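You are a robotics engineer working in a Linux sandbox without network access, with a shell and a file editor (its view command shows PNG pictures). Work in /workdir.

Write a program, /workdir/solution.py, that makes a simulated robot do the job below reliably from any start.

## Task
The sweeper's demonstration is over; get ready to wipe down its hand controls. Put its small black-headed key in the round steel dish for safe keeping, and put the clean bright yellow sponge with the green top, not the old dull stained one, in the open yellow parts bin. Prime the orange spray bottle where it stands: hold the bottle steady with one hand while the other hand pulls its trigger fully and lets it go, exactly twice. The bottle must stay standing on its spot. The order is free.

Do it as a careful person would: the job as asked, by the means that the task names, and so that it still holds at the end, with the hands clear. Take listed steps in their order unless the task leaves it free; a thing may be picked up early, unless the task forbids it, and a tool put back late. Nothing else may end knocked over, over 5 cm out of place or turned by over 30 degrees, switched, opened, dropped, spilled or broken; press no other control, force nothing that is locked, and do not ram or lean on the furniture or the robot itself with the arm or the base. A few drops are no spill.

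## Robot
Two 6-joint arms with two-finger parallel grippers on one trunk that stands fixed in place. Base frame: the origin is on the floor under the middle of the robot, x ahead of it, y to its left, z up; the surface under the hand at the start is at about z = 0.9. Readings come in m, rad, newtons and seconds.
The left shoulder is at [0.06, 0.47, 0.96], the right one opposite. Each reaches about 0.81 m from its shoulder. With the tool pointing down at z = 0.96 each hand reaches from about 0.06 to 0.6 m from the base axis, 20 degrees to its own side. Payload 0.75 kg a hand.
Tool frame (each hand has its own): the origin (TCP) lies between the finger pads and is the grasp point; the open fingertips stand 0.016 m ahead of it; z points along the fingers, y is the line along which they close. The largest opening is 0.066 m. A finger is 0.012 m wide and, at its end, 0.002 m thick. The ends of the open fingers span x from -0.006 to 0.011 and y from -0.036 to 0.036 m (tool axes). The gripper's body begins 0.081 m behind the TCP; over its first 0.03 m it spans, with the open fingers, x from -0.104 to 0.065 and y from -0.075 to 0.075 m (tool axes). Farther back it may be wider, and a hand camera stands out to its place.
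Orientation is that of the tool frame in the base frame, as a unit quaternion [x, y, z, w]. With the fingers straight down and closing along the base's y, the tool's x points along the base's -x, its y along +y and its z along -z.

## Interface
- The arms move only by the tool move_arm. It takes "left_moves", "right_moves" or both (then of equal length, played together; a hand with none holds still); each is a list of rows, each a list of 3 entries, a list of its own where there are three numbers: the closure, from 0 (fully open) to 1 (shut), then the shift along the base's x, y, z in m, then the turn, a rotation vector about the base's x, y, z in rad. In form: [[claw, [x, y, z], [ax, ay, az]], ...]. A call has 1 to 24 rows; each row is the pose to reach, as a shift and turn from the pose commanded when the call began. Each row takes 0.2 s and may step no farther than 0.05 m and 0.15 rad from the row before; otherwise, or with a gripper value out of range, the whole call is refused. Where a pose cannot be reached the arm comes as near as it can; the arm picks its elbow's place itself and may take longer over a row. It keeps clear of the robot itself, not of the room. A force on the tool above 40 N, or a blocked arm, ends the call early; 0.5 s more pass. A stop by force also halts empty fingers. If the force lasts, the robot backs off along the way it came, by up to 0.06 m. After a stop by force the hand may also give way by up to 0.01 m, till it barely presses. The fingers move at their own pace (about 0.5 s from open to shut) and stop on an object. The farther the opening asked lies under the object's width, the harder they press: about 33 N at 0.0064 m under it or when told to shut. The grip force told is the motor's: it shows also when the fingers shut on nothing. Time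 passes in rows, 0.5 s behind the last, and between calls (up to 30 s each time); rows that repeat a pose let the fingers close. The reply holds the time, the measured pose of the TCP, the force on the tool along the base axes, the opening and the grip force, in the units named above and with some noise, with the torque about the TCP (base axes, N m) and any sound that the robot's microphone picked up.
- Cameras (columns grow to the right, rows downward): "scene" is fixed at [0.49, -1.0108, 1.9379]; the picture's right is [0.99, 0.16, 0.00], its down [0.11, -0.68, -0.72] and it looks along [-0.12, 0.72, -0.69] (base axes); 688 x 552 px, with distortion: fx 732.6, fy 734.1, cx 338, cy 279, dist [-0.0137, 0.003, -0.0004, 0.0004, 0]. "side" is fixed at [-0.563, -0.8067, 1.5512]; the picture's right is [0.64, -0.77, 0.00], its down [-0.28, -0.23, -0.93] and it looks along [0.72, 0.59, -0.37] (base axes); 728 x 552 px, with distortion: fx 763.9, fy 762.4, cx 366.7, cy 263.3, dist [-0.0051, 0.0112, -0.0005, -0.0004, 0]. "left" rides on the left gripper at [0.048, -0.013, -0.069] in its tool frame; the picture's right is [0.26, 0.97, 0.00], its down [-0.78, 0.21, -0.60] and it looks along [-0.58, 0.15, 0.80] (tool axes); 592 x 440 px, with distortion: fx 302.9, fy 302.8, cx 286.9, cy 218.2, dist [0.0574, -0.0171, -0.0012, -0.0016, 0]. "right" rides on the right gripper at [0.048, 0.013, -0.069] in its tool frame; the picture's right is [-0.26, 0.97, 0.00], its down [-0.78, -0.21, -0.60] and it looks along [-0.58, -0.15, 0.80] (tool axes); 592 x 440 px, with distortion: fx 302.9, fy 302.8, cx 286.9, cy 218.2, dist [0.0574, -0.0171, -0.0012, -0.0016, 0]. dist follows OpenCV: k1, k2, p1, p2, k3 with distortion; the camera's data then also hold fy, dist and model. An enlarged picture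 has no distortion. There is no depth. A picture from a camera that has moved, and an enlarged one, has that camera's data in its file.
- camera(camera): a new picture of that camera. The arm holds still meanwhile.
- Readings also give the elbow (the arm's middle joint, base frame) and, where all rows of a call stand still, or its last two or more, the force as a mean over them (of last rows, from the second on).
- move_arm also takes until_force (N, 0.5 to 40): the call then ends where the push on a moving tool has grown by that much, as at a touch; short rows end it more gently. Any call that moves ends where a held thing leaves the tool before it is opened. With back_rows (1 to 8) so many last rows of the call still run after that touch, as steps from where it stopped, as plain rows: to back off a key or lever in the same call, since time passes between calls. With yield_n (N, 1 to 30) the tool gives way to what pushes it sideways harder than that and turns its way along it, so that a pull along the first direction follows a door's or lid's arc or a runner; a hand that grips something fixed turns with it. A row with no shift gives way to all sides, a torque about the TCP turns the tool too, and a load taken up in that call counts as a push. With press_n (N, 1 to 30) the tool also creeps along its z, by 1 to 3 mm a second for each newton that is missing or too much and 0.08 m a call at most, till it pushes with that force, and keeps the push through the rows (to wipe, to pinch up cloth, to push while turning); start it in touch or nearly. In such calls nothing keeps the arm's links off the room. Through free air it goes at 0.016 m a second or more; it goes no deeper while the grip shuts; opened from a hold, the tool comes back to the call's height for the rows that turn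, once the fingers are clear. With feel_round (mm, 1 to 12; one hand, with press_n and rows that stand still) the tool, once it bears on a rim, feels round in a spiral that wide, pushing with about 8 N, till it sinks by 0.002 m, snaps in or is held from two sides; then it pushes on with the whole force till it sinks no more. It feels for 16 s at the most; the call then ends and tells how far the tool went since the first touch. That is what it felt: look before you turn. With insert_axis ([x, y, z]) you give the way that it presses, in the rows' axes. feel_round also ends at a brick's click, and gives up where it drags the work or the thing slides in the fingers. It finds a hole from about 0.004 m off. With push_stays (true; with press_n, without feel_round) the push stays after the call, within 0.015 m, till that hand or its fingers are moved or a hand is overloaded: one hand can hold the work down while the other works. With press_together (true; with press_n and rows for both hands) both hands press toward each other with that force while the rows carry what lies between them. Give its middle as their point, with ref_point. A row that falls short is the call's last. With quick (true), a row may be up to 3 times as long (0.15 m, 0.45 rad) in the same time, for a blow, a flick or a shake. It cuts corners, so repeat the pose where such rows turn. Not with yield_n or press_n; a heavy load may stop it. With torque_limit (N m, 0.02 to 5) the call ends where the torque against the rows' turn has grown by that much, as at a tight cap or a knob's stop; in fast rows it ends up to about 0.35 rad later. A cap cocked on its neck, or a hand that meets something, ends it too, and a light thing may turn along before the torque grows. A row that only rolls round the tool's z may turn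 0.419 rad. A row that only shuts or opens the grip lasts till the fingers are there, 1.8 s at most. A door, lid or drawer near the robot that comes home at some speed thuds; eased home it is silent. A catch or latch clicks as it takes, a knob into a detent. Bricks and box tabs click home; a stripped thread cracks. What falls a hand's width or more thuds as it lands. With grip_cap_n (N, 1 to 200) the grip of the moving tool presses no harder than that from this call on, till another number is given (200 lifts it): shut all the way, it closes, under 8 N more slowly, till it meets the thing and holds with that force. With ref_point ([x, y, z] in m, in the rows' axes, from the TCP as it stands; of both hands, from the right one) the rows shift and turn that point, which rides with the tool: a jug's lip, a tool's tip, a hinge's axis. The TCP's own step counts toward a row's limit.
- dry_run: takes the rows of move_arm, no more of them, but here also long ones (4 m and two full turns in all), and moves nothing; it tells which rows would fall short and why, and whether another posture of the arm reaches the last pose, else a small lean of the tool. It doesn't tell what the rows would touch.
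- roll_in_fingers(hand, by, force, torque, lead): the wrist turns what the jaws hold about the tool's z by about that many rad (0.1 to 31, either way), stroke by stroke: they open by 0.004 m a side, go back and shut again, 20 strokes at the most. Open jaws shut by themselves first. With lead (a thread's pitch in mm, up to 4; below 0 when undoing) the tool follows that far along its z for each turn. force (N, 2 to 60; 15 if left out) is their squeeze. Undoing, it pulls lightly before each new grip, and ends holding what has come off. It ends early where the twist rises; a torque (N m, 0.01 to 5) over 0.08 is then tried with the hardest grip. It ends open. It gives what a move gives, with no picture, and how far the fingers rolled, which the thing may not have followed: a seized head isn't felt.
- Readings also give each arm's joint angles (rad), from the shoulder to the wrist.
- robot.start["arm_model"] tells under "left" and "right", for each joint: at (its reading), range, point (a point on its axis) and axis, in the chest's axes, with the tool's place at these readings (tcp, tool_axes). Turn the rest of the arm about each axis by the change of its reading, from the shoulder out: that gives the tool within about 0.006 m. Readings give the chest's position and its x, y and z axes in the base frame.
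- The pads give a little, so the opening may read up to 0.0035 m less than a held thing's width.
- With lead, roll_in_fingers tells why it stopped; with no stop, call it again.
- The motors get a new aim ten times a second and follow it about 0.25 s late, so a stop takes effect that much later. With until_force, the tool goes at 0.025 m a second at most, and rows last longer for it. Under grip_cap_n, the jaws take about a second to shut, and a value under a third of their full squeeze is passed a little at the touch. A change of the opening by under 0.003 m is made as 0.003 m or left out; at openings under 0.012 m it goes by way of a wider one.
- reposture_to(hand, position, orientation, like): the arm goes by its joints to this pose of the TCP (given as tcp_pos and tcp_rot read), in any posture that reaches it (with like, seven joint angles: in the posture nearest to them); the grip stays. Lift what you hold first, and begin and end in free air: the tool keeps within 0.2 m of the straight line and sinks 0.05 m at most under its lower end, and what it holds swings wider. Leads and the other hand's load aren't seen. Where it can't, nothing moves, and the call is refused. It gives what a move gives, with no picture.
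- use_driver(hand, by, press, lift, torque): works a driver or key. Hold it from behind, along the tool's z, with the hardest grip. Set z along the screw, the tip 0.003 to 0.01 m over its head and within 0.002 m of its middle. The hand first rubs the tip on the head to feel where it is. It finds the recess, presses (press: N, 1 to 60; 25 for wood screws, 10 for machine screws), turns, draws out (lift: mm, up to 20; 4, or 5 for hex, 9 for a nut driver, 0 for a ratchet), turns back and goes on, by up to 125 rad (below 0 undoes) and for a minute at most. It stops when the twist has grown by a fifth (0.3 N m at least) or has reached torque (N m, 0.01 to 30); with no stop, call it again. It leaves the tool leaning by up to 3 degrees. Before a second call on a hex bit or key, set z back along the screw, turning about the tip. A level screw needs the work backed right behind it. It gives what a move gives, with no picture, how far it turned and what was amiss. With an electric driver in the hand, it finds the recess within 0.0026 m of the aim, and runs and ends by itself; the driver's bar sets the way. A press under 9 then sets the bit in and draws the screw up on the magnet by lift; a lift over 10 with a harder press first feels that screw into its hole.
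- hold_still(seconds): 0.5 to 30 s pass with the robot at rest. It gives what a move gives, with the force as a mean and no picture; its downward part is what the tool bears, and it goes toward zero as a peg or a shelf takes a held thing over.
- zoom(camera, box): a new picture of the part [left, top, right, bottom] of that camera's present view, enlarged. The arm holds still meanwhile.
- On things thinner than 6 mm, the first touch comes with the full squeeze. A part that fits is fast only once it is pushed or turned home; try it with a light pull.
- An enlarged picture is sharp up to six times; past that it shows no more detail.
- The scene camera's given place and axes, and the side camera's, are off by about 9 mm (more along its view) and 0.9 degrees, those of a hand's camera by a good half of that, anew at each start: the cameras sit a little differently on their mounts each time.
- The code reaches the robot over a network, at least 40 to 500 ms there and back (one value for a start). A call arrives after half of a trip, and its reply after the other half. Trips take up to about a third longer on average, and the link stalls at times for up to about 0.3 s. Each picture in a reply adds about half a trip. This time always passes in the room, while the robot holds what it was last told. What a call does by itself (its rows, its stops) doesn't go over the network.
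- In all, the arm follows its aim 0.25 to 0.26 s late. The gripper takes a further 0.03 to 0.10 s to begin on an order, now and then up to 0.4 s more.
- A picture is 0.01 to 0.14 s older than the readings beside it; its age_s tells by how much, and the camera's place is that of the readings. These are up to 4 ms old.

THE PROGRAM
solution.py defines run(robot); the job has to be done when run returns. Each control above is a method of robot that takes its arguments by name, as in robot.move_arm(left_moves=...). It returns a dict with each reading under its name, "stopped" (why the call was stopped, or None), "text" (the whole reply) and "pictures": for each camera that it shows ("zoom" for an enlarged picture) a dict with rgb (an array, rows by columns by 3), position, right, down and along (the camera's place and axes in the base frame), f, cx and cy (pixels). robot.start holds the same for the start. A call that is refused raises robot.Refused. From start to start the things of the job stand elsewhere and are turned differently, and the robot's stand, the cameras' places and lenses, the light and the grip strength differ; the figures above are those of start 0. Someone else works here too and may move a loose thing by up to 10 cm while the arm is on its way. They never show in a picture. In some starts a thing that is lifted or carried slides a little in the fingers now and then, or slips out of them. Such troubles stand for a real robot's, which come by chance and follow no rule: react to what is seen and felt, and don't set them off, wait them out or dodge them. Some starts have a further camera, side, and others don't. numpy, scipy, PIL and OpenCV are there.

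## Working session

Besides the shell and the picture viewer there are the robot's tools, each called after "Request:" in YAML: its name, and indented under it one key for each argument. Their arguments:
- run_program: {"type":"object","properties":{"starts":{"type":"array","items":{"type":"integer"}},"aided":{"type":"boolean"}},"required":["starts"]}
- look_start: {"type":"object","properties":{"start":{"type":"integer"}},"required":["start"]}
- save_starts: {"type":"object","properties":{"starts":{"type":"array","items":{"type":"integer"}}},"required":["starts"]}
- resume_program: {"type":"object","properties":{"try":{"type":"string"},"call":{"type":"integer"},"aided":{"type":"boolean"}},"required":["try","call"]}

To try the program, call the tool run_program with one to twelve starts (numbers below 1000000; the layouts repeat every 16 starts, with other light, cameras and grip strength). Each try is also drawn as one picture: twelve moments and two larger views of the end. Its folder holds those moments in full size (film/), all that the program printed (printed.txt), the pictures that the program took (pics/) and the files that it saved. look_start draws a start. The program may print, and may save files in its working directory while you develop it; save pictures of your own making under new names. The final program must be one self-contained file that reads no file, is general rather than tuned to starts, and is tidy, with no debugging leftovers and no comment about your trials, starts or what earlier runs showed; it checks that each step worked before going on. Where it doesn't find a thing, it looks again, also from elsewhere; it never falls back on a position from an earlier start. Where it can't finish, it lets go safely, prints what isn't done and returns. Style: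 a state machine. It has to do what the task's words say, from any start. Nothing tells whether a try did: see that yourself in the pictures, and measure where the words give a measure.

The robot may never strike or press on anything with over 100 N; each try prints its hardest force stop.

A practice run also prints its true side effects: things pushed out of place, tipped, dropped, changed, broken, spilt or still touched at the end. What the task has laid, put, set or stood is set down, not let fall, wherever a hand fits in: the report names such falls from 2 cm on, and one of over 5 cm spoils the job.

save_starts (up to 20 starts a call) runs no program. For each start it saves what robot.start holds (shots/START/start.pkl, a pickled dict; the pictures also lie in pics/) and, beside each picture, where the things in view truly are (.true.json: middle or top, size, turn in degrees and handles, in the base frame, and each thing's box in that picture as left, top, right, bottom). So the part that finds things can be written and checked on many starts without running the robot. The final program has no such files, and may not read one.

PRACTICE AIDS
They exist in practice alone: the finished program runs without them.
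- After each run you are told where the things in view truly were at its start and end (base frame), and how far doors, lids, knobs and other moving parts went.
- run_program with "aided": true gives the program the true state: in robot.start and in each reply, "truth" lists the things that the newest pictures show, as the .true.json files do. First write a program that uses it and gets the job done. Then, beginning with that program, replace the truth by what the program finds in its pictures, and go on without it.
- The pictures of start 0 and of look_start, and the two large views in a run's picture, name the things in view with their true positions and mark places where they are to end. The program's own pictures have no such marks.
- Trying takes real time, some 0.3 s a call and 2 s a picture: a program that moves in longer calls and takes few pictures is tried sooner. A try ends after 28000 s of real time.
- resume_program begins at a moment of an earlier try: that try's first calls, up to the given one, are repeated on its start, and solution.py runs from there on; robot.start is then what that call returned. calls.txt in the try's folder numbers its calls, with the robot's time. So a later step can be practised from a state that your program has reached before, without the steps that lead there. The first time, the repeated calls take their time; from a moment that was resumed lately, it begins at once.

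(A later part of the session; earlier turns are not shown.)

```bash
cd /workdir && cat src/50_atlas.py src/60_hand.py
```

```text
# ---------------------------------------------------------------- what is believed

class Atlas:
    """A Kalman filter over the things' spots and over how far the arms and the cameras lie off their data."""

    def __init__(self):
        self.owners, self.mean, self.covariance = np.zeros(0, object), np.zeros(0), np.zeros((0, 0))

    def __contains__(self, name):
        return (self.owners == name).any()

    def __getitem__(self, name):
        return self.mean[self.owners == name]

    def forget(self, name):
        keep = self.owners != name
        self.owners, self.mean, self.covariance = self.owners[keep], self.mean[keep], self.covariance[keep][:, keep]

    def put(self, name, mean, spread):
        self.forget(name)
        self.owners = np.append(self.owners, [name] * len(mean))
        self.mean = np.append(self.mean, mean)
        self.covariance = block_diag(self.covariance, np.diag(np.square(spread)))

    def loosen(self, name, spread):
        index = np.flatnonzero(self.owners == name)
        self.covariance[index, index] += np.square(spread)

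    def matrix(self, slopes):
        """A linear function of all that is believed, from its slopes for each name."""
        matrix = np.zeros((6, len(self.mean)))
        for name, block in slopes.items():
            matrix[:, self.owners == name] = block
        return matrix

    def doubt(self, slopes):
        matrix = self.matrix(slopes)
        return matrix @ self.covariance @ matrix.T

    def update(self, slopes, information, pull, limit=np.inf):
        """Takes in a measurement of that function, unless it surprises by more than the limit."""
        matrix, doubt = self.matrix(slopes), self.doubt(slopes)
        damping = np.linalg.inv(np.eye(6) + information @ doubt)
        weighted = damping @ pull
        if weighted @ np.linalg.lstsq(information, pull, rcond=1e-7)[0] > limit:
            return False
        gain = self.covariance @ matrix.T
        self.mean = self.mean + gain @ weighted
        self.covariance = self.covariance - gain @ damping @ information @ gain.T
        self.covariance = (self.covariance + self.covariance.T) / 2
        return True


# ---------------------------------------------------------------- moving the hands

SAG = np.array([0.0, 0.5, 0.1, 0.0, 0.0, 0.0])      # in dead bands
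ARM_ERROR = np.array([1.2 * DEG] * 3 + [2.8 * DEG] * 3 + [4 * MM] * 3)
ARM_DRIFT = np.array([0.2 * DEG] * 3 + [0.35 * DEG] * 3 + [3.5 * MM] * 3)
LIFT = -np.eye(6)[1]
LEG = 18                # rows to a call
ROUTE_MARGIN = 0.035
CLUTTER_HEIGHT = 0.03
FINGER_ALLOWANCE = 0.006


class Setback(Exception):
    """A step did not work out."""


class Slip(Setback):
    """A move ended early because the robot felt something leave the fingers."""


class NoRoom(Setback):
    """None of the poses that would do is clear and in reach."""


class OutOfSight(Setback):
    """No camera shows a thing where it should be."""


def crowding(clearance, margin):
    """The cost of less clearance than is wished for."""
    return 4 * np.maximum(1 - clearance / margin, 0) ** 2


class Hand:
    """One arm. It is steered by where it is believed to be, not by where it is read to be."""

    def __init__(self, side, rig):
        self.side, self.rig, self.atlas = side, rig, rig.atlas
        self.atlas.put(side, np.zeros(9), ARM_ERROR)
        self.reading = self.width = self.squeeze = None
        self.opening = FULL_OPENING         # as last ordered
        self.play = np.zeros(6)             # where each joint's order lies in its dead band, from -0.5 to 0.5
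        self.load = []                      # what it holds, as a solid in the tool frame
        self.note(rig.robot.start)
        self.given_mount = inverse(forward(side, self.reading)[0]) @ camera_frame(rig.robot.start['pictures'][side])
        self.mount_fix = np.eye(4)          # from that frame of its camera in the tool frame to the true one

    def note(self, reply):
        reading = np.delete(reply[f'{self.side}_joint angles'], 2) * JOINT_SIGNS[self.side]
        if self.reading is not None:
            self.atlas.loosen(self.side, ARM_DRIFT * np.sqrt(np.linalg.norm(reading - self.reading)))
        self.reading = reading
        self.width, self.squeeze = reply[f'{self.side}_gripper_width'], reply[f'{self.side}_grip_force']

    @property
    def joints(self):
        return self.reading + self.atlas[self.side][:6]

    @property
    def pose(self):
        return self.frames(self.joints)[0]

    def frames(self, joints):
        return [shifted(pose, self.atlas[self.side][6:]) for pose in forward(self.side, joints)]

    def joints_for(self, pose):
        return solve(self.side, shifted(pose, -self.atlas[self.side][6:]))

    def bearing(self, point):
        return np.arctan2(*(point - SHOULDER[self.side])[1::-1])

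    def above(self, pose, height):
        """The pose lifted by the shoulder alone, which is in reach whenever the pose is."""
        radius = np.linalg.norm((pose[..., :3, 3] - SHOULDER[self.side])[..., :2], axis=-1, keepdims=True)
        return self.frames(self.joints_for(pose) + LIFT * height / radius)[0]

    def descent(self, pose, height):
        """The stages of coming down to the pose from that height, close enough together not to miss a rim."""
        return [self.above(pose, h) for h in np.linspace(height, 0, int(height / 0.015) + 2)]

    def slopes(self):
        return np.hstack([joint_motions(self.side, self.joints), np.eye(6)[:, :3]])

    def correction(self):
        """Turns the given frame of a picture from this hand into the believed one."""
        return self.pose @ self.mount_fix @ inverse(forward(self.side, self.reading)[0])

    def solid(self):
        tool, forearm = self.frames(self.joints)
        return posed(tool, fingers(self.width) + HAND_BODY + self.load) + posed(forearm, FOREARM_BODY)

    # Planning

    def clearance(self, joints, opening=FULL_OPENING, touching=(), floor=-1.0):
        """How far the arm stays from the things and from the other arm at each of these joint positions.

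        The fingers and their load may touch the things named, and come down to the floor, a height over the table.
        """
        tool, forearm = self.frames(joints)
        body = np.concatenate([carry(tool, HAND_SKIN), carry(forearm, FOREARM_SKIN)], 1)
        tips = carry(tool, np.vstack([finger_skin(opening)] + [skin([part], 0.01) for part in self.load]))
        return np.minimum.reduce([self.rig.distance(body, self), body[..., 2].min(1) - TABLE_Z - CLUTTER_HEIGHT,
                                  self.rig.distance(tips, self, touching) + FINGER_ALLOWANCE,
                                  tips[..., 2].min(1) - TABLE_Z - floor])

    def wrist_turn(self, poses):
        """The cost of turning the wrist from here to each pose."""
        return 0.1 * abs(self.joints_for(poses) - self.joints)[..., 3:].sum(-1)

    def ranked(self, stages, costs, margin, count=1, **conditions):
        """The best candidates as (cost, index); each stage holds a tool pose for every candidate."""
        joints = self.joints_for(np.array(stages))
        costs = costs + awkwardness(joints).max(0)
        feasible = (spare(joints).min(0) > 0.02) & (np.ptp(joints, axis=0).max(-1) < 1.5) & np.isfinite(costs)
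        order = [index for index in np.argsort(costs) if feasible[index]]
        found = []
        for first in range(0, len(order), 30):
            chunk = order[first:first + 30]
            if len(found) >= count and costs[chunk[0]] > found[count - 1][0]:
                break
            clear = np.min([self.clearance(stage[chunk], **conditions) for stage in joints], 0)
            found += [(costs[k] + crowding(c, margin), k) for k, c in zip(chunk, clear) if c > margin / 4]
            found.sort()
        return found[:count]

    def choose(self, stages, costs, margin, **conditions):
        for _, index in self.ranked(stages, costs, margin, **conditions):
            return index
        raise NoRoom(f'the {self.side} hand finds no room to work')

    def paced(self, waypoints):
        """Joint positions from here through the waypoints, a row apart."""
        path = [self.joints]
        for goal in waypoints:
            if abs(goal - path[-1]).max() > 0:
                poses = self.frames(np.linspace(path[-1], goal, 11))[0]
                shift = np.linalg.norm(np.diff(poses[:, :3, 3], axis=0), axis=1).max()
                swing = np.linalg.norm(turn_vector(poses[1:, :3, :3] @ inverse(poses[:-1])[:, :3, :3]), axis=1).max()
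                rows = int(max(10 * shift / 0.03, 10 * swing / 0.11, abs(goal - path[-1]).max() / 0.12)) + 1
                path.extend(np.linspace(path[-1], goal, rows + 1)[1:])

    def escapes(self, joints):
        """Joint positions by way of which to leave these ones or come to them, as (cost, joints)."""
        ways = [(lift, joints + lift * LIFT) for lift in (0, 0.07, 0.15, 0.28, 0.5)]
        ways += [(0.4, joints + 0.1 * LIFT + swing * np.eye(6)[0]) for swing in (-0.15, 0.15)]
        back = self.joints_for(backed(self.frames(joints)[0], 0.05))
        return ways + [(0.3, back)] * bool(spare(back) > 0 and abs(back - joints).max() < 0.6)

    def route(self, goal):
        """The shortest of several routes to the joint positions that keeps clear of everything."""
        ends = itertools.product(self.escapes(self.joints), self.escapes(goal), ([], [REST]))
        routes = [(out + back + 2 * len(via), [first, *via, last, goal]) for (out, first), (back, last), via in ends]
        least_lack, best = 0.012, None
        for _, waypoints in sorted(routes, key=lambda route: route[0]):
            path = self.paced(waypoints)
            clear = self.clearance(path, self.width, floor=0.02)
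            tcp = self.frames(path)[0][:, :3, 3]
            near_ends = np.minimum(*[clear[k] + 0.25 * np.linalg.norm(tcp - tcp[k], axis=1) for k in (0, -1)])
            lack = (np.minimum(near_ends - 2 * MM, ROUTE_MARGIN) - clear).max()
            if lack < least_lack:
                least_lack, best = lack, path
            if lack <= 0:
                break
        if best is None:
            raise Setback(f'the {self.side} hand has no clear route')
        return best[1:]

    def line(self, poses, pace):
        """The joint positions along straight lines through the poses, a pace apart."""
        steps = [self.pose]
        for pose in poses:
            start, way = steps[-1], gap(steps[-1], pose)
            rows = int(max(np.linalg.norm(way[:3]) / pace, np.linalg.norm(way[3:]) / (6 * pace))) + 1
            steps += [moved(start, way * k / rows) for k in range(1, rows + 1)]
        path = self.joints_for(np.array(steps))
        if spare(path).min() < -0.2 or abs(np.diff(path, axis=0)).max() > 1:
            raise Setback(f'the {self.side} hand cannot reach its goal')
        return path[1:]

    # Moving

    def follow(self, path, opening=None):
        """Passes through the joint positions, a row for each, changing the opening evenly on the way."""
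        path = np.array(path) - self.atlas[self.side][:6]
        openings = np.linspace(self.opening, self.opening if opening is None else opening, len(path) + 1)[1:]
        for first in range(0, len(path), LEG):
            self.send(path[first:first + LEG], openings[first:first + LEG])

    def dead_band(self, joints):
        """How far each joint's order may change before the joint follows; the shoulder's grows with its load."""
        weight_at = backed(forward(self.side, joints)[0], 0.12)[:3, 3] - SHOULDER[self.side]
        return np.array([0.005, 0.083 * np.linalg.norm(weight_at[:2]), 0.017, 0.005, 0.005, 0.005])

    def order_for(self, joints, play):
        return joints + (play - SAG) * self.dead_band(joints)

    def send(self, path, openings):
        """One call. Each order leads its joint by half the dead band, in the way that the joint is to turn."""
        play, anchor, driven, rows = self.play, self.reading, np.zeros(6, bool), []
        order = self.order_for(self.reading, play)
        start = forward(self.side, order)[0]
        for joints, opening in zip(path, openings):
            moving = abs(joints - anchor) > 0.0012
            play = np.where(moving, np.sign(joints - anchor) / 2, play)
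            anchor, driven, goal = np.where(moving, joints, anchor), driven | moving, self.order_for(joints, play)
            step = gap(forward(self.side, order)[0], forward(self.side, goal)[0])
            count = int(max(np.linalg.norm(step[:3]) / 0.047, np.linalg.norm(step[3:]) / 0.14)) + 1
            for order in np.linspace(order, goal, count + 1)[1:]:
                change = gap(start, forward(self.side, order)[0])
                rows.append([closure(opening), change[:3].tolist(), change[3:].tolist()])
        self.opening = openings[-1]
        self.play_rows(rows[:24])
        creep = (self.reading - path[-1]) / self.dead_band(self.reading)
        self.play = np.where(driven, play, np.clip(play - creep, -0.5, 0.5))

    def play_rows(self, rows, **options):
        stopped = self.rig.call('move_arm', **{f'{self.side}_moves': rows}, **options)['stopped']
        if stopped:
            self.play = SAG
            raise (Slip if 'left the tool' in stopped else Setback)(f'the {self.side} hand was {stopped}')

    def go(self, joints):
        """Takes a clear route to the joint positions, and checks after each leg that nothing has been moved."""
        path = self.route(joints)
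        for leg in np.array_split(path, len(path) // LEG + 1) if len(path) else ():
            self.follow(leg)
            self.rig.glance()

    def travel(self, pose):
        self.go(self.joints_for(pose))

    def rest(self):
        if abs(self.joints - REST).max() > 0.2:
            self.go(REST)

    def slide(self, *poses, pace=0.012, opening=None):
        self.follow(self.line(poses, pace), opening)

    def settle(self, pose, tolerance=2 * MM, pace=0.012, tries=5):
        """Slides to the pose and corrects what the soft joints leave over."""
        for _ in range(tries):
            miss = gap(np.eye(4), inverse(self.pose) @ pose)
            aside = np.linalg.norm(miss[:2])
            if aside > 7 * MM or abs(miss[2]) > 2 * tolerance or np.linalg.norm(miss[3:]) > 3 * DEG:
                self.slide(pose, pace=pace)
            elif aside > tolerance:
                self.nudge(miss)
            else:
                break

    def nudge(self, miss):
        """A small step in the tool's axes, by the waist and the wrist alone, which have the least friction."""
        free, weights = [0, 3, 4, 5], np.array([1, 1, 0.3, 0.03, 0.03, 0.03])
        slopes = np.array([gap(np.eye(4), inverse(self.pose) @ self.frames(self.joints + MM * step)[0]) / MM
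                           for step in np.eye(6)[free]])
        joints = self.joints
        joints[free] += np.linalg.lstsq((slopes * weights).T, miss * weights, rcond=None)[0]
        self.follow([joints])

    def descend(self, pose, tolerance=1.2 * MM):
        """Slides down to the pose, and again if the joints' friction holds the hand above it."""
        for _ in range(3):
            if self.pose[2, 3] > pose[2, 3] + tolerance:
                self.slide(shifted(pose, -1.5 * MM * UP), pace=0.004)

    def rise(self, height, pace=0.02):
        if height > 0:
            goal = self.joints_for(self.above(self.pose, height))
            self.follow(np.linspace(self.joints, goal, int(height / pace) + 2)[1:])

    def grip(self, opening, force=200):
        """Opens or shuts the fingers where the hand stands, with that force at the most."""
        self.opening = opening
        for _ in range(3):
            with suppress(Slip):
                return self.play_rows([[closure(opening), [0, 0, 0], [0, 0, 0]]] * 2, grip_cap_n=force)


def closure(opening):
    return float(np.clip(1 - opening / FULL_OPENING, 0, 1))
```

```bash
cd /workdir && cat src/70_rig.py
```

```text
# ---------------------------------------------------------------- the robot and what it knows of the room

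CAMERA_ERROR = np.array([10 * MM] * 3 + [0.7 * DEG] * 3)
PICTURE_ERROR = np.array([0.6 * MM] * 3 + [0.2 * DEG] * 3)
SHAPE_ERROR = np.array([0.5 * MM, 0.5 * MM, 0.7 * DEG, 0.7 * MM, 0.5 * DEG, 0.5 * DEG])
CAMERA_CLEAR_RAY = np.array([-np.sin(21 * DEG), 0.0, np.cos(21 * DEG)])
MOVING_RANGE = 0.16
LOOKOUTS = ((0.45, 0.35), (0.42, 0.15), (0.45, -0.02), (0.62, 0.1), (0.62, 0.35))


def own_motions(pose):
    """Small shifts of a frame and turns about its origin, as columns of a shift and a turn about the origin."""
    return np.hstack([np.eye(6)[:, :3], turns_about([pose[:3, 3]] * 3, np.eye(3))])


def lookouts(hand):
    """Places on the table for a hand to look at, from its own side inwards."""
    return np.array(LOOKOUTS) * [1, np.sign(SHOULDER[hand.side][1])]


class Rig:
    """The hands, the cameras, and the map of the things."""

    def __init__(self, robot):
        self.robot, self.atlas, self.clicks = robot, Atlas(), 0
        self.shapes = {}        # of the things that are mapped
        self.hands = {side: Hand(side, self) for side in SHOULDER}
        self.fixed_cameras = [camera for camera in robot.start['pictures'] if camera not in self.hands]
        for camera in self.fixed_cameras:
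            self.atlas.put(camera, np.zeros(6), CAMERA_ERROR)

    def call(self, control, **arguments):
        try:
            reply = getattr(self.robot, control)(**arguments)
        except self.robot.Refused as refusal:
            raise Setback(f'{control} was refused ({refusal})')
        for hand in self.hands.values():
            if f'{hand.side}_joint angles' in reply:
                hand.note(reply)
        self.clicks += str(reply.get('heard')).count('click')
        return reply

    def take_clicks(self):
        """How many clicks were heard since this was last asked."""
        clicks, self.clicks = self.clicks, 0
        return clicks

    def picture(self, camera):
        return self.call('camera', camera=camera)['pictures'][camera]

    def view(self, camera, picture=None, past_load=True):
        view = View(picture or self.picture(camera), camera)
        self.aim(view)
        for hand in self.hands.values():
            if camera == hand.side:
                view.block(posed(hand.pose, fingers(hand.width) + (hand.load if past_load else [])))
            else:
                view.block(hand.solid(), rim=3)
        return view

    def aim(self, view):
        """Puts the view's camera where it is believed to be."""
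        if view.camera in self.hands:
            hand = self.hands[view.camera]
            view.pose, view.slopes = hand.correction() @ view.given, hand.slopes()
        else:
            view.pose, view.slopes = moved(view.given, self.atlas[view.camera]), own_motions(view.given)
        view.doubt = self.atlas.doubt({view.camera: view.slopes})

    def relative_slopes(self, view, name):
        motion = motion_at(standing(self.atlas[name])[:3, 3])
        return {name: np.eye(6)[:, :3], view.camera: -motion @ view.slopes}

    def learn(self, view, name, sighting):
        """Adds a sighting to the map, unless it disagrees with it; a convincing one is then entered anew."""
        shape, origin = sighting.shape, standing(sighting.spot)[:3, 3]
        shake = motion_at(origin) @ own_motions(view.pose) * PICTURE_ERROR
        stretch = motion_at(origin)[:, :3] @ (origin - view.pose[:3, 3]) * 0.01
        blur = np.linalg.inv(np.eye(6) + sighting.information @ (
            shake @ shake.T + np.outer(stretch, stretch) + np.diag(SHAPE_ERROR ** 2)))
        for limit in (40, np.inf) if convincing(sighting) else (25,):
            if limit == np.inf or self.shapes.get(name) is not shape:
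                self.shapes[name] = shape
                self.atlas.put(name, sighting.spot[:3], (0.1, 0.1, 1.0))
            miss = sighting.spot - np.append(self.atlas[name], np.zeros(3))
            miss[2] = wrap(miss[2], shape.period) if shape.period else 0
            pull = sighting.information @ miss + sighting.pull
            if self.atlas.update(self.relative_slopes(view, name), blur @ sighting.information, blur @ pull, limit):
                self.aim(view)
                return True
        return False

    def forget(self, name):
        self.shapes.pop(name, None)
        self.atlas.forget(name)

    def frame_of(self, name):
        return standing(self.atlas[name])

    def distance(self, points, hand, ignored=()):
        """The least distance of each row of points from the mapped things and from the other arm."""
        solids = [(shape.field, self.frame_of(name)) for name, shape in self.shapes.items()
                  if shape.field and name not in ignored]
        for other in self.hands.values():
            if other is not hand:
                solids += zip(ARM_FIELDS, other.frames(other.joints))
        return np.min([field.nearest(pose, points) for field, pose in solids], 0)

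    def refit(self, view, name):
        """Looks for a mapped thing where it is believed to be; also tells how much of it should be in sight."""
        shape, spot = self.shapes[name], self.atlas[name]
        in_sight = view.shows(np.vstack(shape.at(spot)[0])).mean()
        if in_sight < 0.1:
            return None, in_sight
        spread = np.sqrt(np.trace(self.atlas.doubt(self.relative_slopes(view, name))[:2, :2]))
        return match(view, shape, spot, min(0.01 + 2.5 * spread, 0.06), spot[2]), in_sight

    def closer(self, view, shape, place):
        """An enlarged view of a small thing at the place, or the view itself if it shows enough."""
        middle = np.append(place[:2], TABLE_Z)
        pixels = shape.extent * view.f / view.local(middle)[2]
        if pixels > 60:
            return view
        half = max(2.2 * pixels, 55)
        centre = np.clip(view.project(middle), half, view.size - half)
        window = [int(value) for value in (*(centre - half), *(centre + half))]
        return self.view(view.camera, self.call('zoom', camera=view.camera, box=window)['pictures']['zoom'])

    def seek(self, view, name, anywhere):
        """Searches the view for a thing, anywhere or as far as it may have been moved, and maps it."""
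        for shape in THINGS[name]:
            for sighting in search(view, shape)[:3]:
                if not anywhere and np.linalg.norm(sighting.spot[:2] - self.atlas[name][:2]) > MOVING_RANGE:
                    continue
                source = view
                if shape.marker and sighting.score > 0.3:
                    source = self.closer(view, shape, sighting.spot)
                    sighting = match(source, shape, sighting.spot, shape.extent / 2)
                if convincing(sighting):
                    self.learn(source, name, sighting)
                    self.aim(view)
                    return sighting
        return None

    def study(self, view, wanted=()):
        """Brings the map up to date from a view, the nearest things first. Gives the sightings by their names."""
        def remoteness(name):
            if name not in self.shapes:
                return np.inf
            return np.linalg.norm(view.local(np.append(self.atlas[name][:2], TABLE_Z + self.shapes[name].middle)))

        seen = {}
        for name in sorted(THINGS, key=remoteness):
            sighting, in_sight = self.refit(view, name) if name in self.shapes else (None, 1.0)
            if not (plausible(sighting) and self.learn(view, name, sighting)):
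                missed = name in wanted or name in FIXTURES and in_sight > 0.5
                sighting = self.seek(view, name, name in wanted or name not in self.shapes) if missed else None
            if sighting:
                seen[name] = sighting
                if name in FIXTURES:
                    view.block(sum(self.shapes[name].at(self.atlas[name]), []), rim=0)
        return seen

    def look(self, camera, *wanted):
        return self.study(self.view(camera), wanted)

    def glance(self):
        """Checks with the fixed cameras that nothing has been moved into the way."""
        before = {name: self.atlas[name][:2] for name in FIXTURES if name in self.shapes}
        for camera in self.fixed_cameras:
            seen = self.look(camera)
            if all(convincing(seen.get(name)) for name in FIXTURES[:3]):
                break
        for name, place in before.items():
            if np.linalg.norm(self.atlas[name][:2] - place) > 0.025:
                raise Setback(f'the {name} has been moved')

    def watch(self, hand, name, cameras=(), good=plausible):
        """Looks at a thing that the hand is closing in on; it has to be about where it was."""
        before = inverse(hand.pose) @ self.frame_of(name)
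        if not any(good(self.look(camera, name).get(name)) for camera in (hand.side, *cameras)):
            raise OutOfSight(f'the {name} is not to be seen')
        change = gap(before, inverse(hand.pose) @ self.frame_of(name))
        if np.linalg.norm(change[:3]) > 0.03 or np.linalg.norm(change[3:]) > 12 * DEG:
            raise Setback(f'the {name} is not where it was')

    def lens(self, hand):
        """What the hand's camera can see past the fingers and their load, as a view in the tool frame."""
        view = View(self.robot.start['pictures'][hand.side])
        view.pose = hand.mount_fix @ hand.given_mount
        view.block(fingers(hand.width) + hand.load)
        return view

    def face(self, hand, corners, distance):
        """Takes the hand to where its camera sees the corners of something from about that distance."""
        lens, target = self.lens(hand), corners.mean(0)
        ray = lens.clearest_ray() if hand.load else CAMERA_CLEAR_RAY
        azimuth, dip, roll, scale = grid(hand.bearing(target) + np.arange(-60, 61, 30) * DEG, np.arange(30, 91, 10) * DEG,
                                         np.arange(-120, 121, 30) * DEG, (1.0, 1.2, 1.5))
        turns = tool_turn(azimuth, dip, roll)
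        rays = turns @ ray
        eyes = target - distance * scale[:, None] * rays
        sight_lines = target + (eyes - target)[:, None] * np.linspace(0.3, 1, 12)[:, None]
        poses = frame(turns, eyes - turns @ lens.pose[:3, 3])
        hidden = 1 - lens.shows(carry(inverse(poses), corners)).mean(1)
        costs = (2 * (scale - 1) + 2 * (1 + rays[:, 2]) + 3 * hidden + crowding(self.distance(sight_lines, hand), 0.03)
                 + 0.5 * hand.wrist_turn(poses))
        hand.travel(poses[hand.choose([poses], costs, ROUTE_MARGIN + 0.01, floor=0.02)])

    def visit(self, hand, name):
        """Looks at a mapped thing from close by; tells whether it was seen."""
        for _ in range(2):
            shape, before = self.shapes[name], self.atlas[name]
            self.face(hand, carry(self.frame_of(name), shape.bounds), 0.14 + 0.9 * shape.extent)
            if name not in self.look(hand.side, name):
                return False
            if np.linalg.norm(self.atlas[name][:2] - before[:2]) < 0.04:
                break
        return True

    def find(self, hand, name, hints=()):
        """Gets a thing before the hand's camera: by the map, by the fixed cameras or by going over the table."""
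        if name in self.shapes and self.visit(hand, name):
            return
        for camera in self.fixed_cameras:
            if name in self.look(camera, name) and self.visit(hand, name):
                return
        for place in [*hints, *lookouts(hand)]:
            self.face(hand, np.array([[*place, TABLE_Z]]), 0.42)
            if name in self.look(hand.side, name) and self.visit(hand, name):
                return
        raise Setback(f'the {name} was not found')

    def calibrate(self, hand):
        """Finds out how the hand's camera sits on its mount; tells whether the fingers showed well enough."""
        views, openings = [], []
        for opening in (0.03, FULL_OPENING):
            hand.grip(opening)
            picture = self.picture(hand.side)
            views.append(View(picture))
            openings.append(hand.width)
        mount, support = fit_mount(hand.given_mount, views, openings)
        hand.mount_fix = mount @ inverse(hand.given_mount)
        if support > 0.6:
            self.study(self.view(hand.side, picture))
        return support > 0.6
```

```bash
cd /workdir && cat src/80_errands.py
```

```text
# ---------------------------------------------------------------- taking a thing to its container

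class Errand:
    """What the key and the sponge have in common. Poses are kept in the frame of the thing that they refer to."""
    thing = container = side = solid = entry_height = None
    comfort = None              # the cost up to which a grasp is taken without making room for it
    FORK = 0.014                # the opening for raking

    def __init__(self, rig):
        self.rig, self.hand, self.done = rig, rig.hands[self.side], False
        self.hints = []         # where the thing may lie if it is not where it is mapped
        self.rakes = 0
        self.grasp = None       # the tool's poses for taking it, in its frame
        self.taken_at = None    # the tool's pose when it took the thing
        self.hold = None        # the tool's pose in the frame of the held thing
        self.way_down = None    # the tool's pose for setting it down, in the frame of the container

    def faults(self):
        return [] if self.done else [f'the {self.thing} is not in the {self.container}']

    def on_thing(self, pose):
        return self.rig.frame_of(self.thing) @ pose

    def on_container(self, pose):
        return self.rig.frame_of(self.container) @ pose

    def plan_grasp(self):
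        """Tells whether there is a grasp with room enough. The more often room was made, the less will do."""
        cost, self.grasp = next(iter(self.grasps()), (np.inf, None))
        return cost < self.comfort + self.rakes

    def crampedness(self, places):
        """The cost of each place for the thing: the table should be bare there, with nothing standing close by."""
        radius = 15 + self.rig.shapes[self.thing].extent / 2 / MM
        ground = places[:, None] + np.vstack([oval(radius, radius, 0), oval(radius / 2, radius / 2, 0)])
        air = places[:, None] + np.vstack([oval(radius - 10, radius - 10, 40), oval(60, 60, 110)])
        view = self.rig.view(self.side)
        view.block(posed(self.on_thing(np.eye(4)), self.solid))
        foreign = np.where(view.shows(ground), sample(view.colour(grey), view.project(ground)), 0.2).mean(1)
        costs = 6 * foreign + crowding(self.rig.distance(air, self.hand, [self.thing]), 0.03)
        return np.where(costs < 5, costs, np.inf)

    def rake_clear(self):
        """Sets the fingertips down behind the thing and rakes it into the open."""
        hand, corners = self.hand, self.solid[0]
        _, half_width, height = corners.max(0)
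        self.rakes += 1
        heading, length, lean, roll = grid(np.arange(0, 360, 15) * DEG, (0.04, 0.055, 0.07), np.arange(-45, 46, 15) * DEG,
                                           (0, np.pi))
        ahead = about(2, heading)[:, :, 0]
        behind = (-ahead @ corners.T).max(1) + 8 * MM + height * np.tan(np.maximum(lean + FINGER_TAPER, 0))
        starts = tip_at(tool_turn(heading, np.pi / 2 + lean, roll), *(-behind * ahead.T[:2]), 5 * MM * abs(np.sin(lean)))
        stroke = ahead * (behind - half_width - 5 * MM + length)[:, None]
        ways = np.array([backed(starts, back) for back in np.linspace(height + 0.05, 0, 6)]
                        + [shifted(starts, share * stroke) for share in (0.33, 0.67, 1)])
        goals = carry(self.rig.frame_of(self.thing), ahead * length[:, None])
        costs = self.crampedness(goals) + 10 * length + (lean / 1.2) ** 2 + hand.wrist_turn(self.on_thing(starts))
        best = hand.choose(self.on_thing(ways), costs, 0.02, opening=self.FORK, touching=[self.thing])
        hand.grip(0.036)
        hand.travel(self.on_thing(ways[0, best]))
        self.rig.watch(hand, self.thing, self.rig.fixed_cameras)
        hand.grip(self.FORK)
        *way_in, start, _, _, end = self.on_thing(ways[:, best])
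        self.hints = [goals[best, :2]]
        self.rig.forget(self.thing)
        hand.slide(*way_in[:3], pace=0.008)
        hand.settle(way_in[-1], pace=0.006)
        hand.descend(start)
        with suppress(Slip):
            hand.slide(shifted(end, -2 * MM * UP), pace=0.005)
        hand.slide(backed(hand.pose, height + 0.02))

    def seat(self, hold):
        self.hold, self.hand.load = hold, posed(inverse(hold), self.solid)

    def take_over(self):
        """The thing is in the fingers: it leaves the map and becomes the hand's load."""
        self.seat(inverse(self.rig.frame_of(self.thing)) @ self.hand.pose)
        self.rig.forget(self.thing)
        with suppress(Slip):
            self.hand.rise(0.04, 0.01)
        self.check_hold()

    def holding(self):
        return 0.004 < self.hand.width < 0.036 and self.hand.squeeze > 4

    def check_hold(self):
        if not self.holding():
            raise Setback(f'the {self.thing} is not in the fingers')

    def carry_over(self):
        """Brings the thing over the container. If no camera can tell from there that the container is still in its
        place, the hand steps back for a look at it and comes again."""
        hand, rig = self.hand, self.rig
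        hand.rise(TABLE_Z + self.entry_height - hand.pose[2, 3])
        rig.glance()
        for last_try in (False, True):
            self.way_down = self.plan_way_down()
            hand.travel(hand.above(self.on_container(self.way_down), self.entry_height))
            self.check_hold()
            with suppress(OutOfSight):
                return rig.watch(hand, self.container, rig.fixed_cameras, convincing)
            if not last_try:
                rig.find(hand, self.container)

    def put_back(self):
        """Takes the held thing down to the table where it came from."""
        hand = self.hand
        hand.travel(hand.above(self.taken_at, 0.04))
        hand.slide(self.taken_at, pace=0.006)

    def let_go(self):
        """Opens the fingers and lifts them clear of whatever they may be among."""
        hand = self.hand
        if hand.load:
            self.hints, hand.load = [hand.pose[:2, 3]], []
        hand.grip(FULL_OPENING)
        hand.rise(TABLE_Z + self.entry_height - hand.pose[2, 3])


class KeyErrand(Errand):
    thing, container, side = 'key', 'dish', 'left'
    solid, entry_height, comfort = [np.vstack(KEY.parts)], 0.075, 1.8
    OPENING = 0.044

    def grasps(self):
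        """The head is pinched across its width, with both fingertips down on the table. The hand is pitched
        enough to reach the dish."""
        hand = self.hand
        flip, skew, pitch = grid((0, np.pi), np.arange(-24, 25, 6) * DEG, np.arange(-48, 49, 8) * DEG)
        turns = about(2, flip + skew) @ tool_turn(0, np.pi / 2 + pitch)
        grasps = tip_at(turns, 0.0, 0.0, 5 * MM * abs(np.sin(pitch)))
        goal = self.on_container(frame(origin=DISH_FLOOR * UP))[:3, 3]
        arrivals = tip_at(tool_turn(hand.bearing(goal), np.pi / 2 - abs(pitch) - 8 * DEG), *goal)
        costs = (skew / 0.35) ** 2 + (pitch / 0.9) ** 2 + 0.5 * awkwardness(hand.joints_for(arrivals))
        stages = hand.descent(self.on_thing(grasps), 0.055)
        return [(cost, grasps[k]) for cost, k in hand.ranked(stages, costs, 0.025, opening=self.OPENING)]

    def pick(self):
        hand, grasp = self.hand, self.grasp
        hand.grip(self.OPENING)
        hand.travel(hand.above(self.on_thing(grasp), 0.055))
        self.rig.watch(hand, 'key')
        hand.settle(hand.above(self.on_thing(grasp), 0.016), 2.5 * MM)
        self.rig.watch(hand, 'key')
        self.taken_at = self.on_thing(grasp)
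        hand.descend(self.taken_at)
        for force in (7, 200):
            hand.grip(0.0, force)
        self.check_hold()
        self.take_over()

    def plan_way_down(self):
        hand = self.hand
        yaw, tilt, x, y = grid(np.arange(0, 360, 15) * DEG, np.arange(-24, 25, 8) * DEG, *[np.array([-15, 0, 15]) * MM] * 2)
        lying = frame(about(2, yaw) @ about(1, tilt), np.column_stack([x, y, 0 * x])) @ frame(origin=(-0.01, 0, 0))
        underside = np.vstack(self.solid + posed(self.hold, fingers(hand.width, [FINGER_END])))
        ways = shifted(lying, np.outer(DISH_FLOOR - carry(lying, underside)[..., 2].min(1), UP)) @ self.hold
        poses = self.on_container(ways)
        costs = (np.hypot(x, y) / 0.03) ** 2 + (tilt / 0.35) ** 2 + hand.wrist_turn(poses)
        return ways[hand.choose(hand.descent(poses, self.entry_height), costs, 0.022, opening=self.OPENING)]

    def set_down(self):
        hand, pose = self.hand, self.on_container(self.way_down)
        hand.slide(hand.above(pose, 0.04), hand.above(pose, 0.012))
        hand.settle(pose, 3 * MM, pace=0.004, tries=3)
        if hand.pose[2, 3] > pose[2, 3] + 0.012:
            raise Setback('the key does not come down to the floor of the dish')
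        hand.grip(self.OPENING)
        hand.load = []
        hand.rise(self.entry_height)

    def lies_inside(self, view):
        """Whether the floor of the dish shows a dark patch of the size of the key's head."""
        floor = view.stamp(posed(self.on_container(np.eye(4)), [oval(60, 60, 4)])) > view.blocked
        head = view.stamp(posed(self.on_container(np.eye(4)), [KEY_HEAD])).sum()
        if floor.sum() < 5 * head:
            return False
        brightness = view.rgb.mean(2)
        patches = (floor & (brightness < 0.55 * np.median(brightness[floor]))).astype(np.uint8)
        kernel = cv2.getStructuringElement(cv2.MORPH_ELLIPSE, (int(0.45 * np.sqrt(head)) | 1,) * 2)
        stats = cv2.connectedComponentsWithStats(cv2.morphologyEx(patches, cv2.MORPH_OPEN, kernel))[2]
        return any(0.5 * head < area < 1.6 * head for area in stats[1:, cv2.CC_STAT_AREA])


class SpongeErrand(Errand):
    """The sponge is as wide as the open jaws, so it is pinched by an edge: one finger digs in under its side
    while the other presses on its top."""
    thing, container, side = 'sponge', 'bin', 'right'
    solid, entry_height, comfort = [SPONGE_BLOCK], 0.15, 4.5
    SQUEEZE = 13

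    def check_hold(self):
        """Also fits the sponge to the hand's picture, which tells how it now sits in the fingers."""
        super().check_hold()
        hand, level = self.hand, standing(np.zeros(3))
        view = self.rig.view(hand.side, past_load=False)
        view.pose = level @ self.hold @ inverse(hand.pose) @ view.pose
        slack = own_motions(level) * ([12 * MM] * 3 + [12 * DEG] * 3)
        view.doubt = slack @ slack.T
        sighting = match(view, SPONGE, np.zeros(2), 0.025, 0.0)
        if plausible(sighting):
            self.seat(inverse(standing(sighting.spot)) @ level @ self.hold)

    def grasps(self):
        hand = self.hand
        face, roll, dip, skew, tilt, along = grid(np.arange(4), (-np.pi / 2, np.pi / 2), np.array([50, 55, 60]) * DEG,
                                                  *[np.arange(-20, 21, 10) * DEG] * 2, np.array([-12, 0, 12]) * MM)
        turns = about(2, skew) @ about(1, tilt) @ tool_turn(np.pi / 2, dip, roll)
        across = turns[:, :, 1] * np.sign(turns[:, 2, 1:2])
        side = -SPONGE_SIZE[1 - face % 2] / 2

        def lower_finger_at(inside, height, opening):
            tips = tip_at(turns, along - 0.02 * across[:, 0], side + inside, height + 5 * MM * abs(np.sin(tilt)))
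            return frame(about(2, face * np.pi / 2)) @ shifted(tips, across * opening / 2)

        ways = np.array([lower_finger_at(-10 * MM, 14 * MM, FULL_OPENING), lower_finger_at(-5 * MM, 0, FULL_OPENING),
                         lower_finger_at(-2 * MM, 0, 0.052), lower_finger_at(13 * MM, 0, 0.034)])
        poses = self.on_thing(ways)
        costs = (1.5 * (face % 2) + ((dip - 54 * DEG) / 0.2) ** 2 + (skew / 0.45) ** 2 + (tilt / 0.4) ** 2
                 + (along / 0.025) ** 2)
        stages = [hand.above(poses[0], 0.04), *poses]
        return [(cost, ways[:, k]) for cost, k in hand.ranked(stages, costs, 0.022, touching=['sponge'])]

    def pick(self):
        hand, way = self.hand, self.grasp
        hand.travel(hand.above(self.on_thing(way[0]), 0.04))
        self.rig.watch(hand, 'sponge')
        hand.settle(self.on_thing(way[0]), 3 * MM)
        self.rig.watch(hand, 'sponge')
        hand.descend(self.on_thing(way[1]), 2 * MM)
        self.taken_at = self.on_thing(way[3])
        with suppress(Slip):
            hand.slide(self.on_thing(way[2]), pace=0.004, opening=0.052)
            hand.slide(self.taken_at, pace=0.002, opening=0.034)
        hand.grip(0.0, self.SQUEEZE)
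        self.take_over()

    def plan_way_down(self):
        """The hand has to stand nearly upright in the bin, so the sponge comes down on its far edge."""
        hand = self.hand
        ahead = np.arctan2(self.hold[1, 2], self.hold[0, 2])
        heading, x, y, tip, pitch = grid(np.arange(0, 360, 15) * DEG, np.arange(-60, 61, 20) * MM, np.arange(-12, 13, 12) * MM,
                                         np.arange(10, 41, 10) * DEG, np.arange(-12, 13, 12) * DEG)
        turns = about(2, heading) @ about(1, tip) @ about(0, pitch) @ about(2, -ahead)
        middle = np.array([0, 0, SPONGE_SIZE[2] / 2])
        height = abs(turns[:, 2]) @ SPONGE_SIZE / 2
        ways = frame(turns, np.column_stack([x, y, BIN_FLOOR + height]) - turns @ middle) @ self.hold
        poses = self.on_container(ways)
        costs = ((height - middle[2]) / 0.015) ** 2 + hand.wrist_turn(poses) + (x / 0.08) ** 2
        return ways[hand.choose([hand.above(poses, h) for h in (0, 0.05, 0.1)], costs, 0.025)]

    def set_down(self):
        """From where its far edge touches, the sponge is bent down as flat as the bin lets the hand go."""
        hand = self.hand
        down = self.on_container(self.way_down)
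        corners = carry(down, hand.load[0])[:, 2]
        touching = shifted(down, (TABLE_Z + BIN_FLOOR - corners.min()) * UP)
        flatter = shifted(touching, -np.arange(0, max(np.ptp(corners) - 0.044, MM), 0.004)[:, None] * UP)
        down = flatter[np.cumprod(hand.clearance(hand.joints_for(flatter)) > 0.01)[1:].sum()]
        hand.slide(*[hand.above(touching, h) for h in (0.12, 0.08, 0.05)], pace=0.015)
        hand.settle(hand.above(touching, 0.05), 3 * MM, tries=2)
        for _ in range(3):
            with suppress(Slip):
                hand.slide(hand.above(touching, 0.02), touching, down, pace=0.008)
                hand.descend(down, 2 * MM)
            hand.grip(FULL_OPENING)
            hand.load = []
            hand.rise(0.03, 0.01)
            if not self.clings():
                break

    def clings(self):
        """Whether the sponge moves when the open fingers are shut a little."""
        before = self.rig.view(self.hand.side)
        self.hand.grip(0.036)
        after = self.rig.view(self.hand.side)
        self.hand.grip(FULL_OPENING)
        changed = sum((one.colour(green) * other.colour(yellow))[(one.blocked | other.blocked) == 0].sum()
                      for one, other in ((before, after), (after, before)))
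        return changed > 0.04 * before.colour(green).sum() + 100

    def lies_inside(self, view):
        """Whether the sponge's green shows low down in the bin."""
        pose = self.on_container(np.eye(4))
        low_down = view.stamp(posed(pose, [box((-112, 112), (-68, 68), (4, 60))]))
        opening = view.stamp(posed(pose, [box((-112, 112), (-70, 70), [125])]))
        whole = view.stamp(posed(pose, SPONGE.parts)).sum()
        return (view.colour(green)[(low_down & opening) > view.blocked] > 0.5).sum() > 0.15 * whole
```

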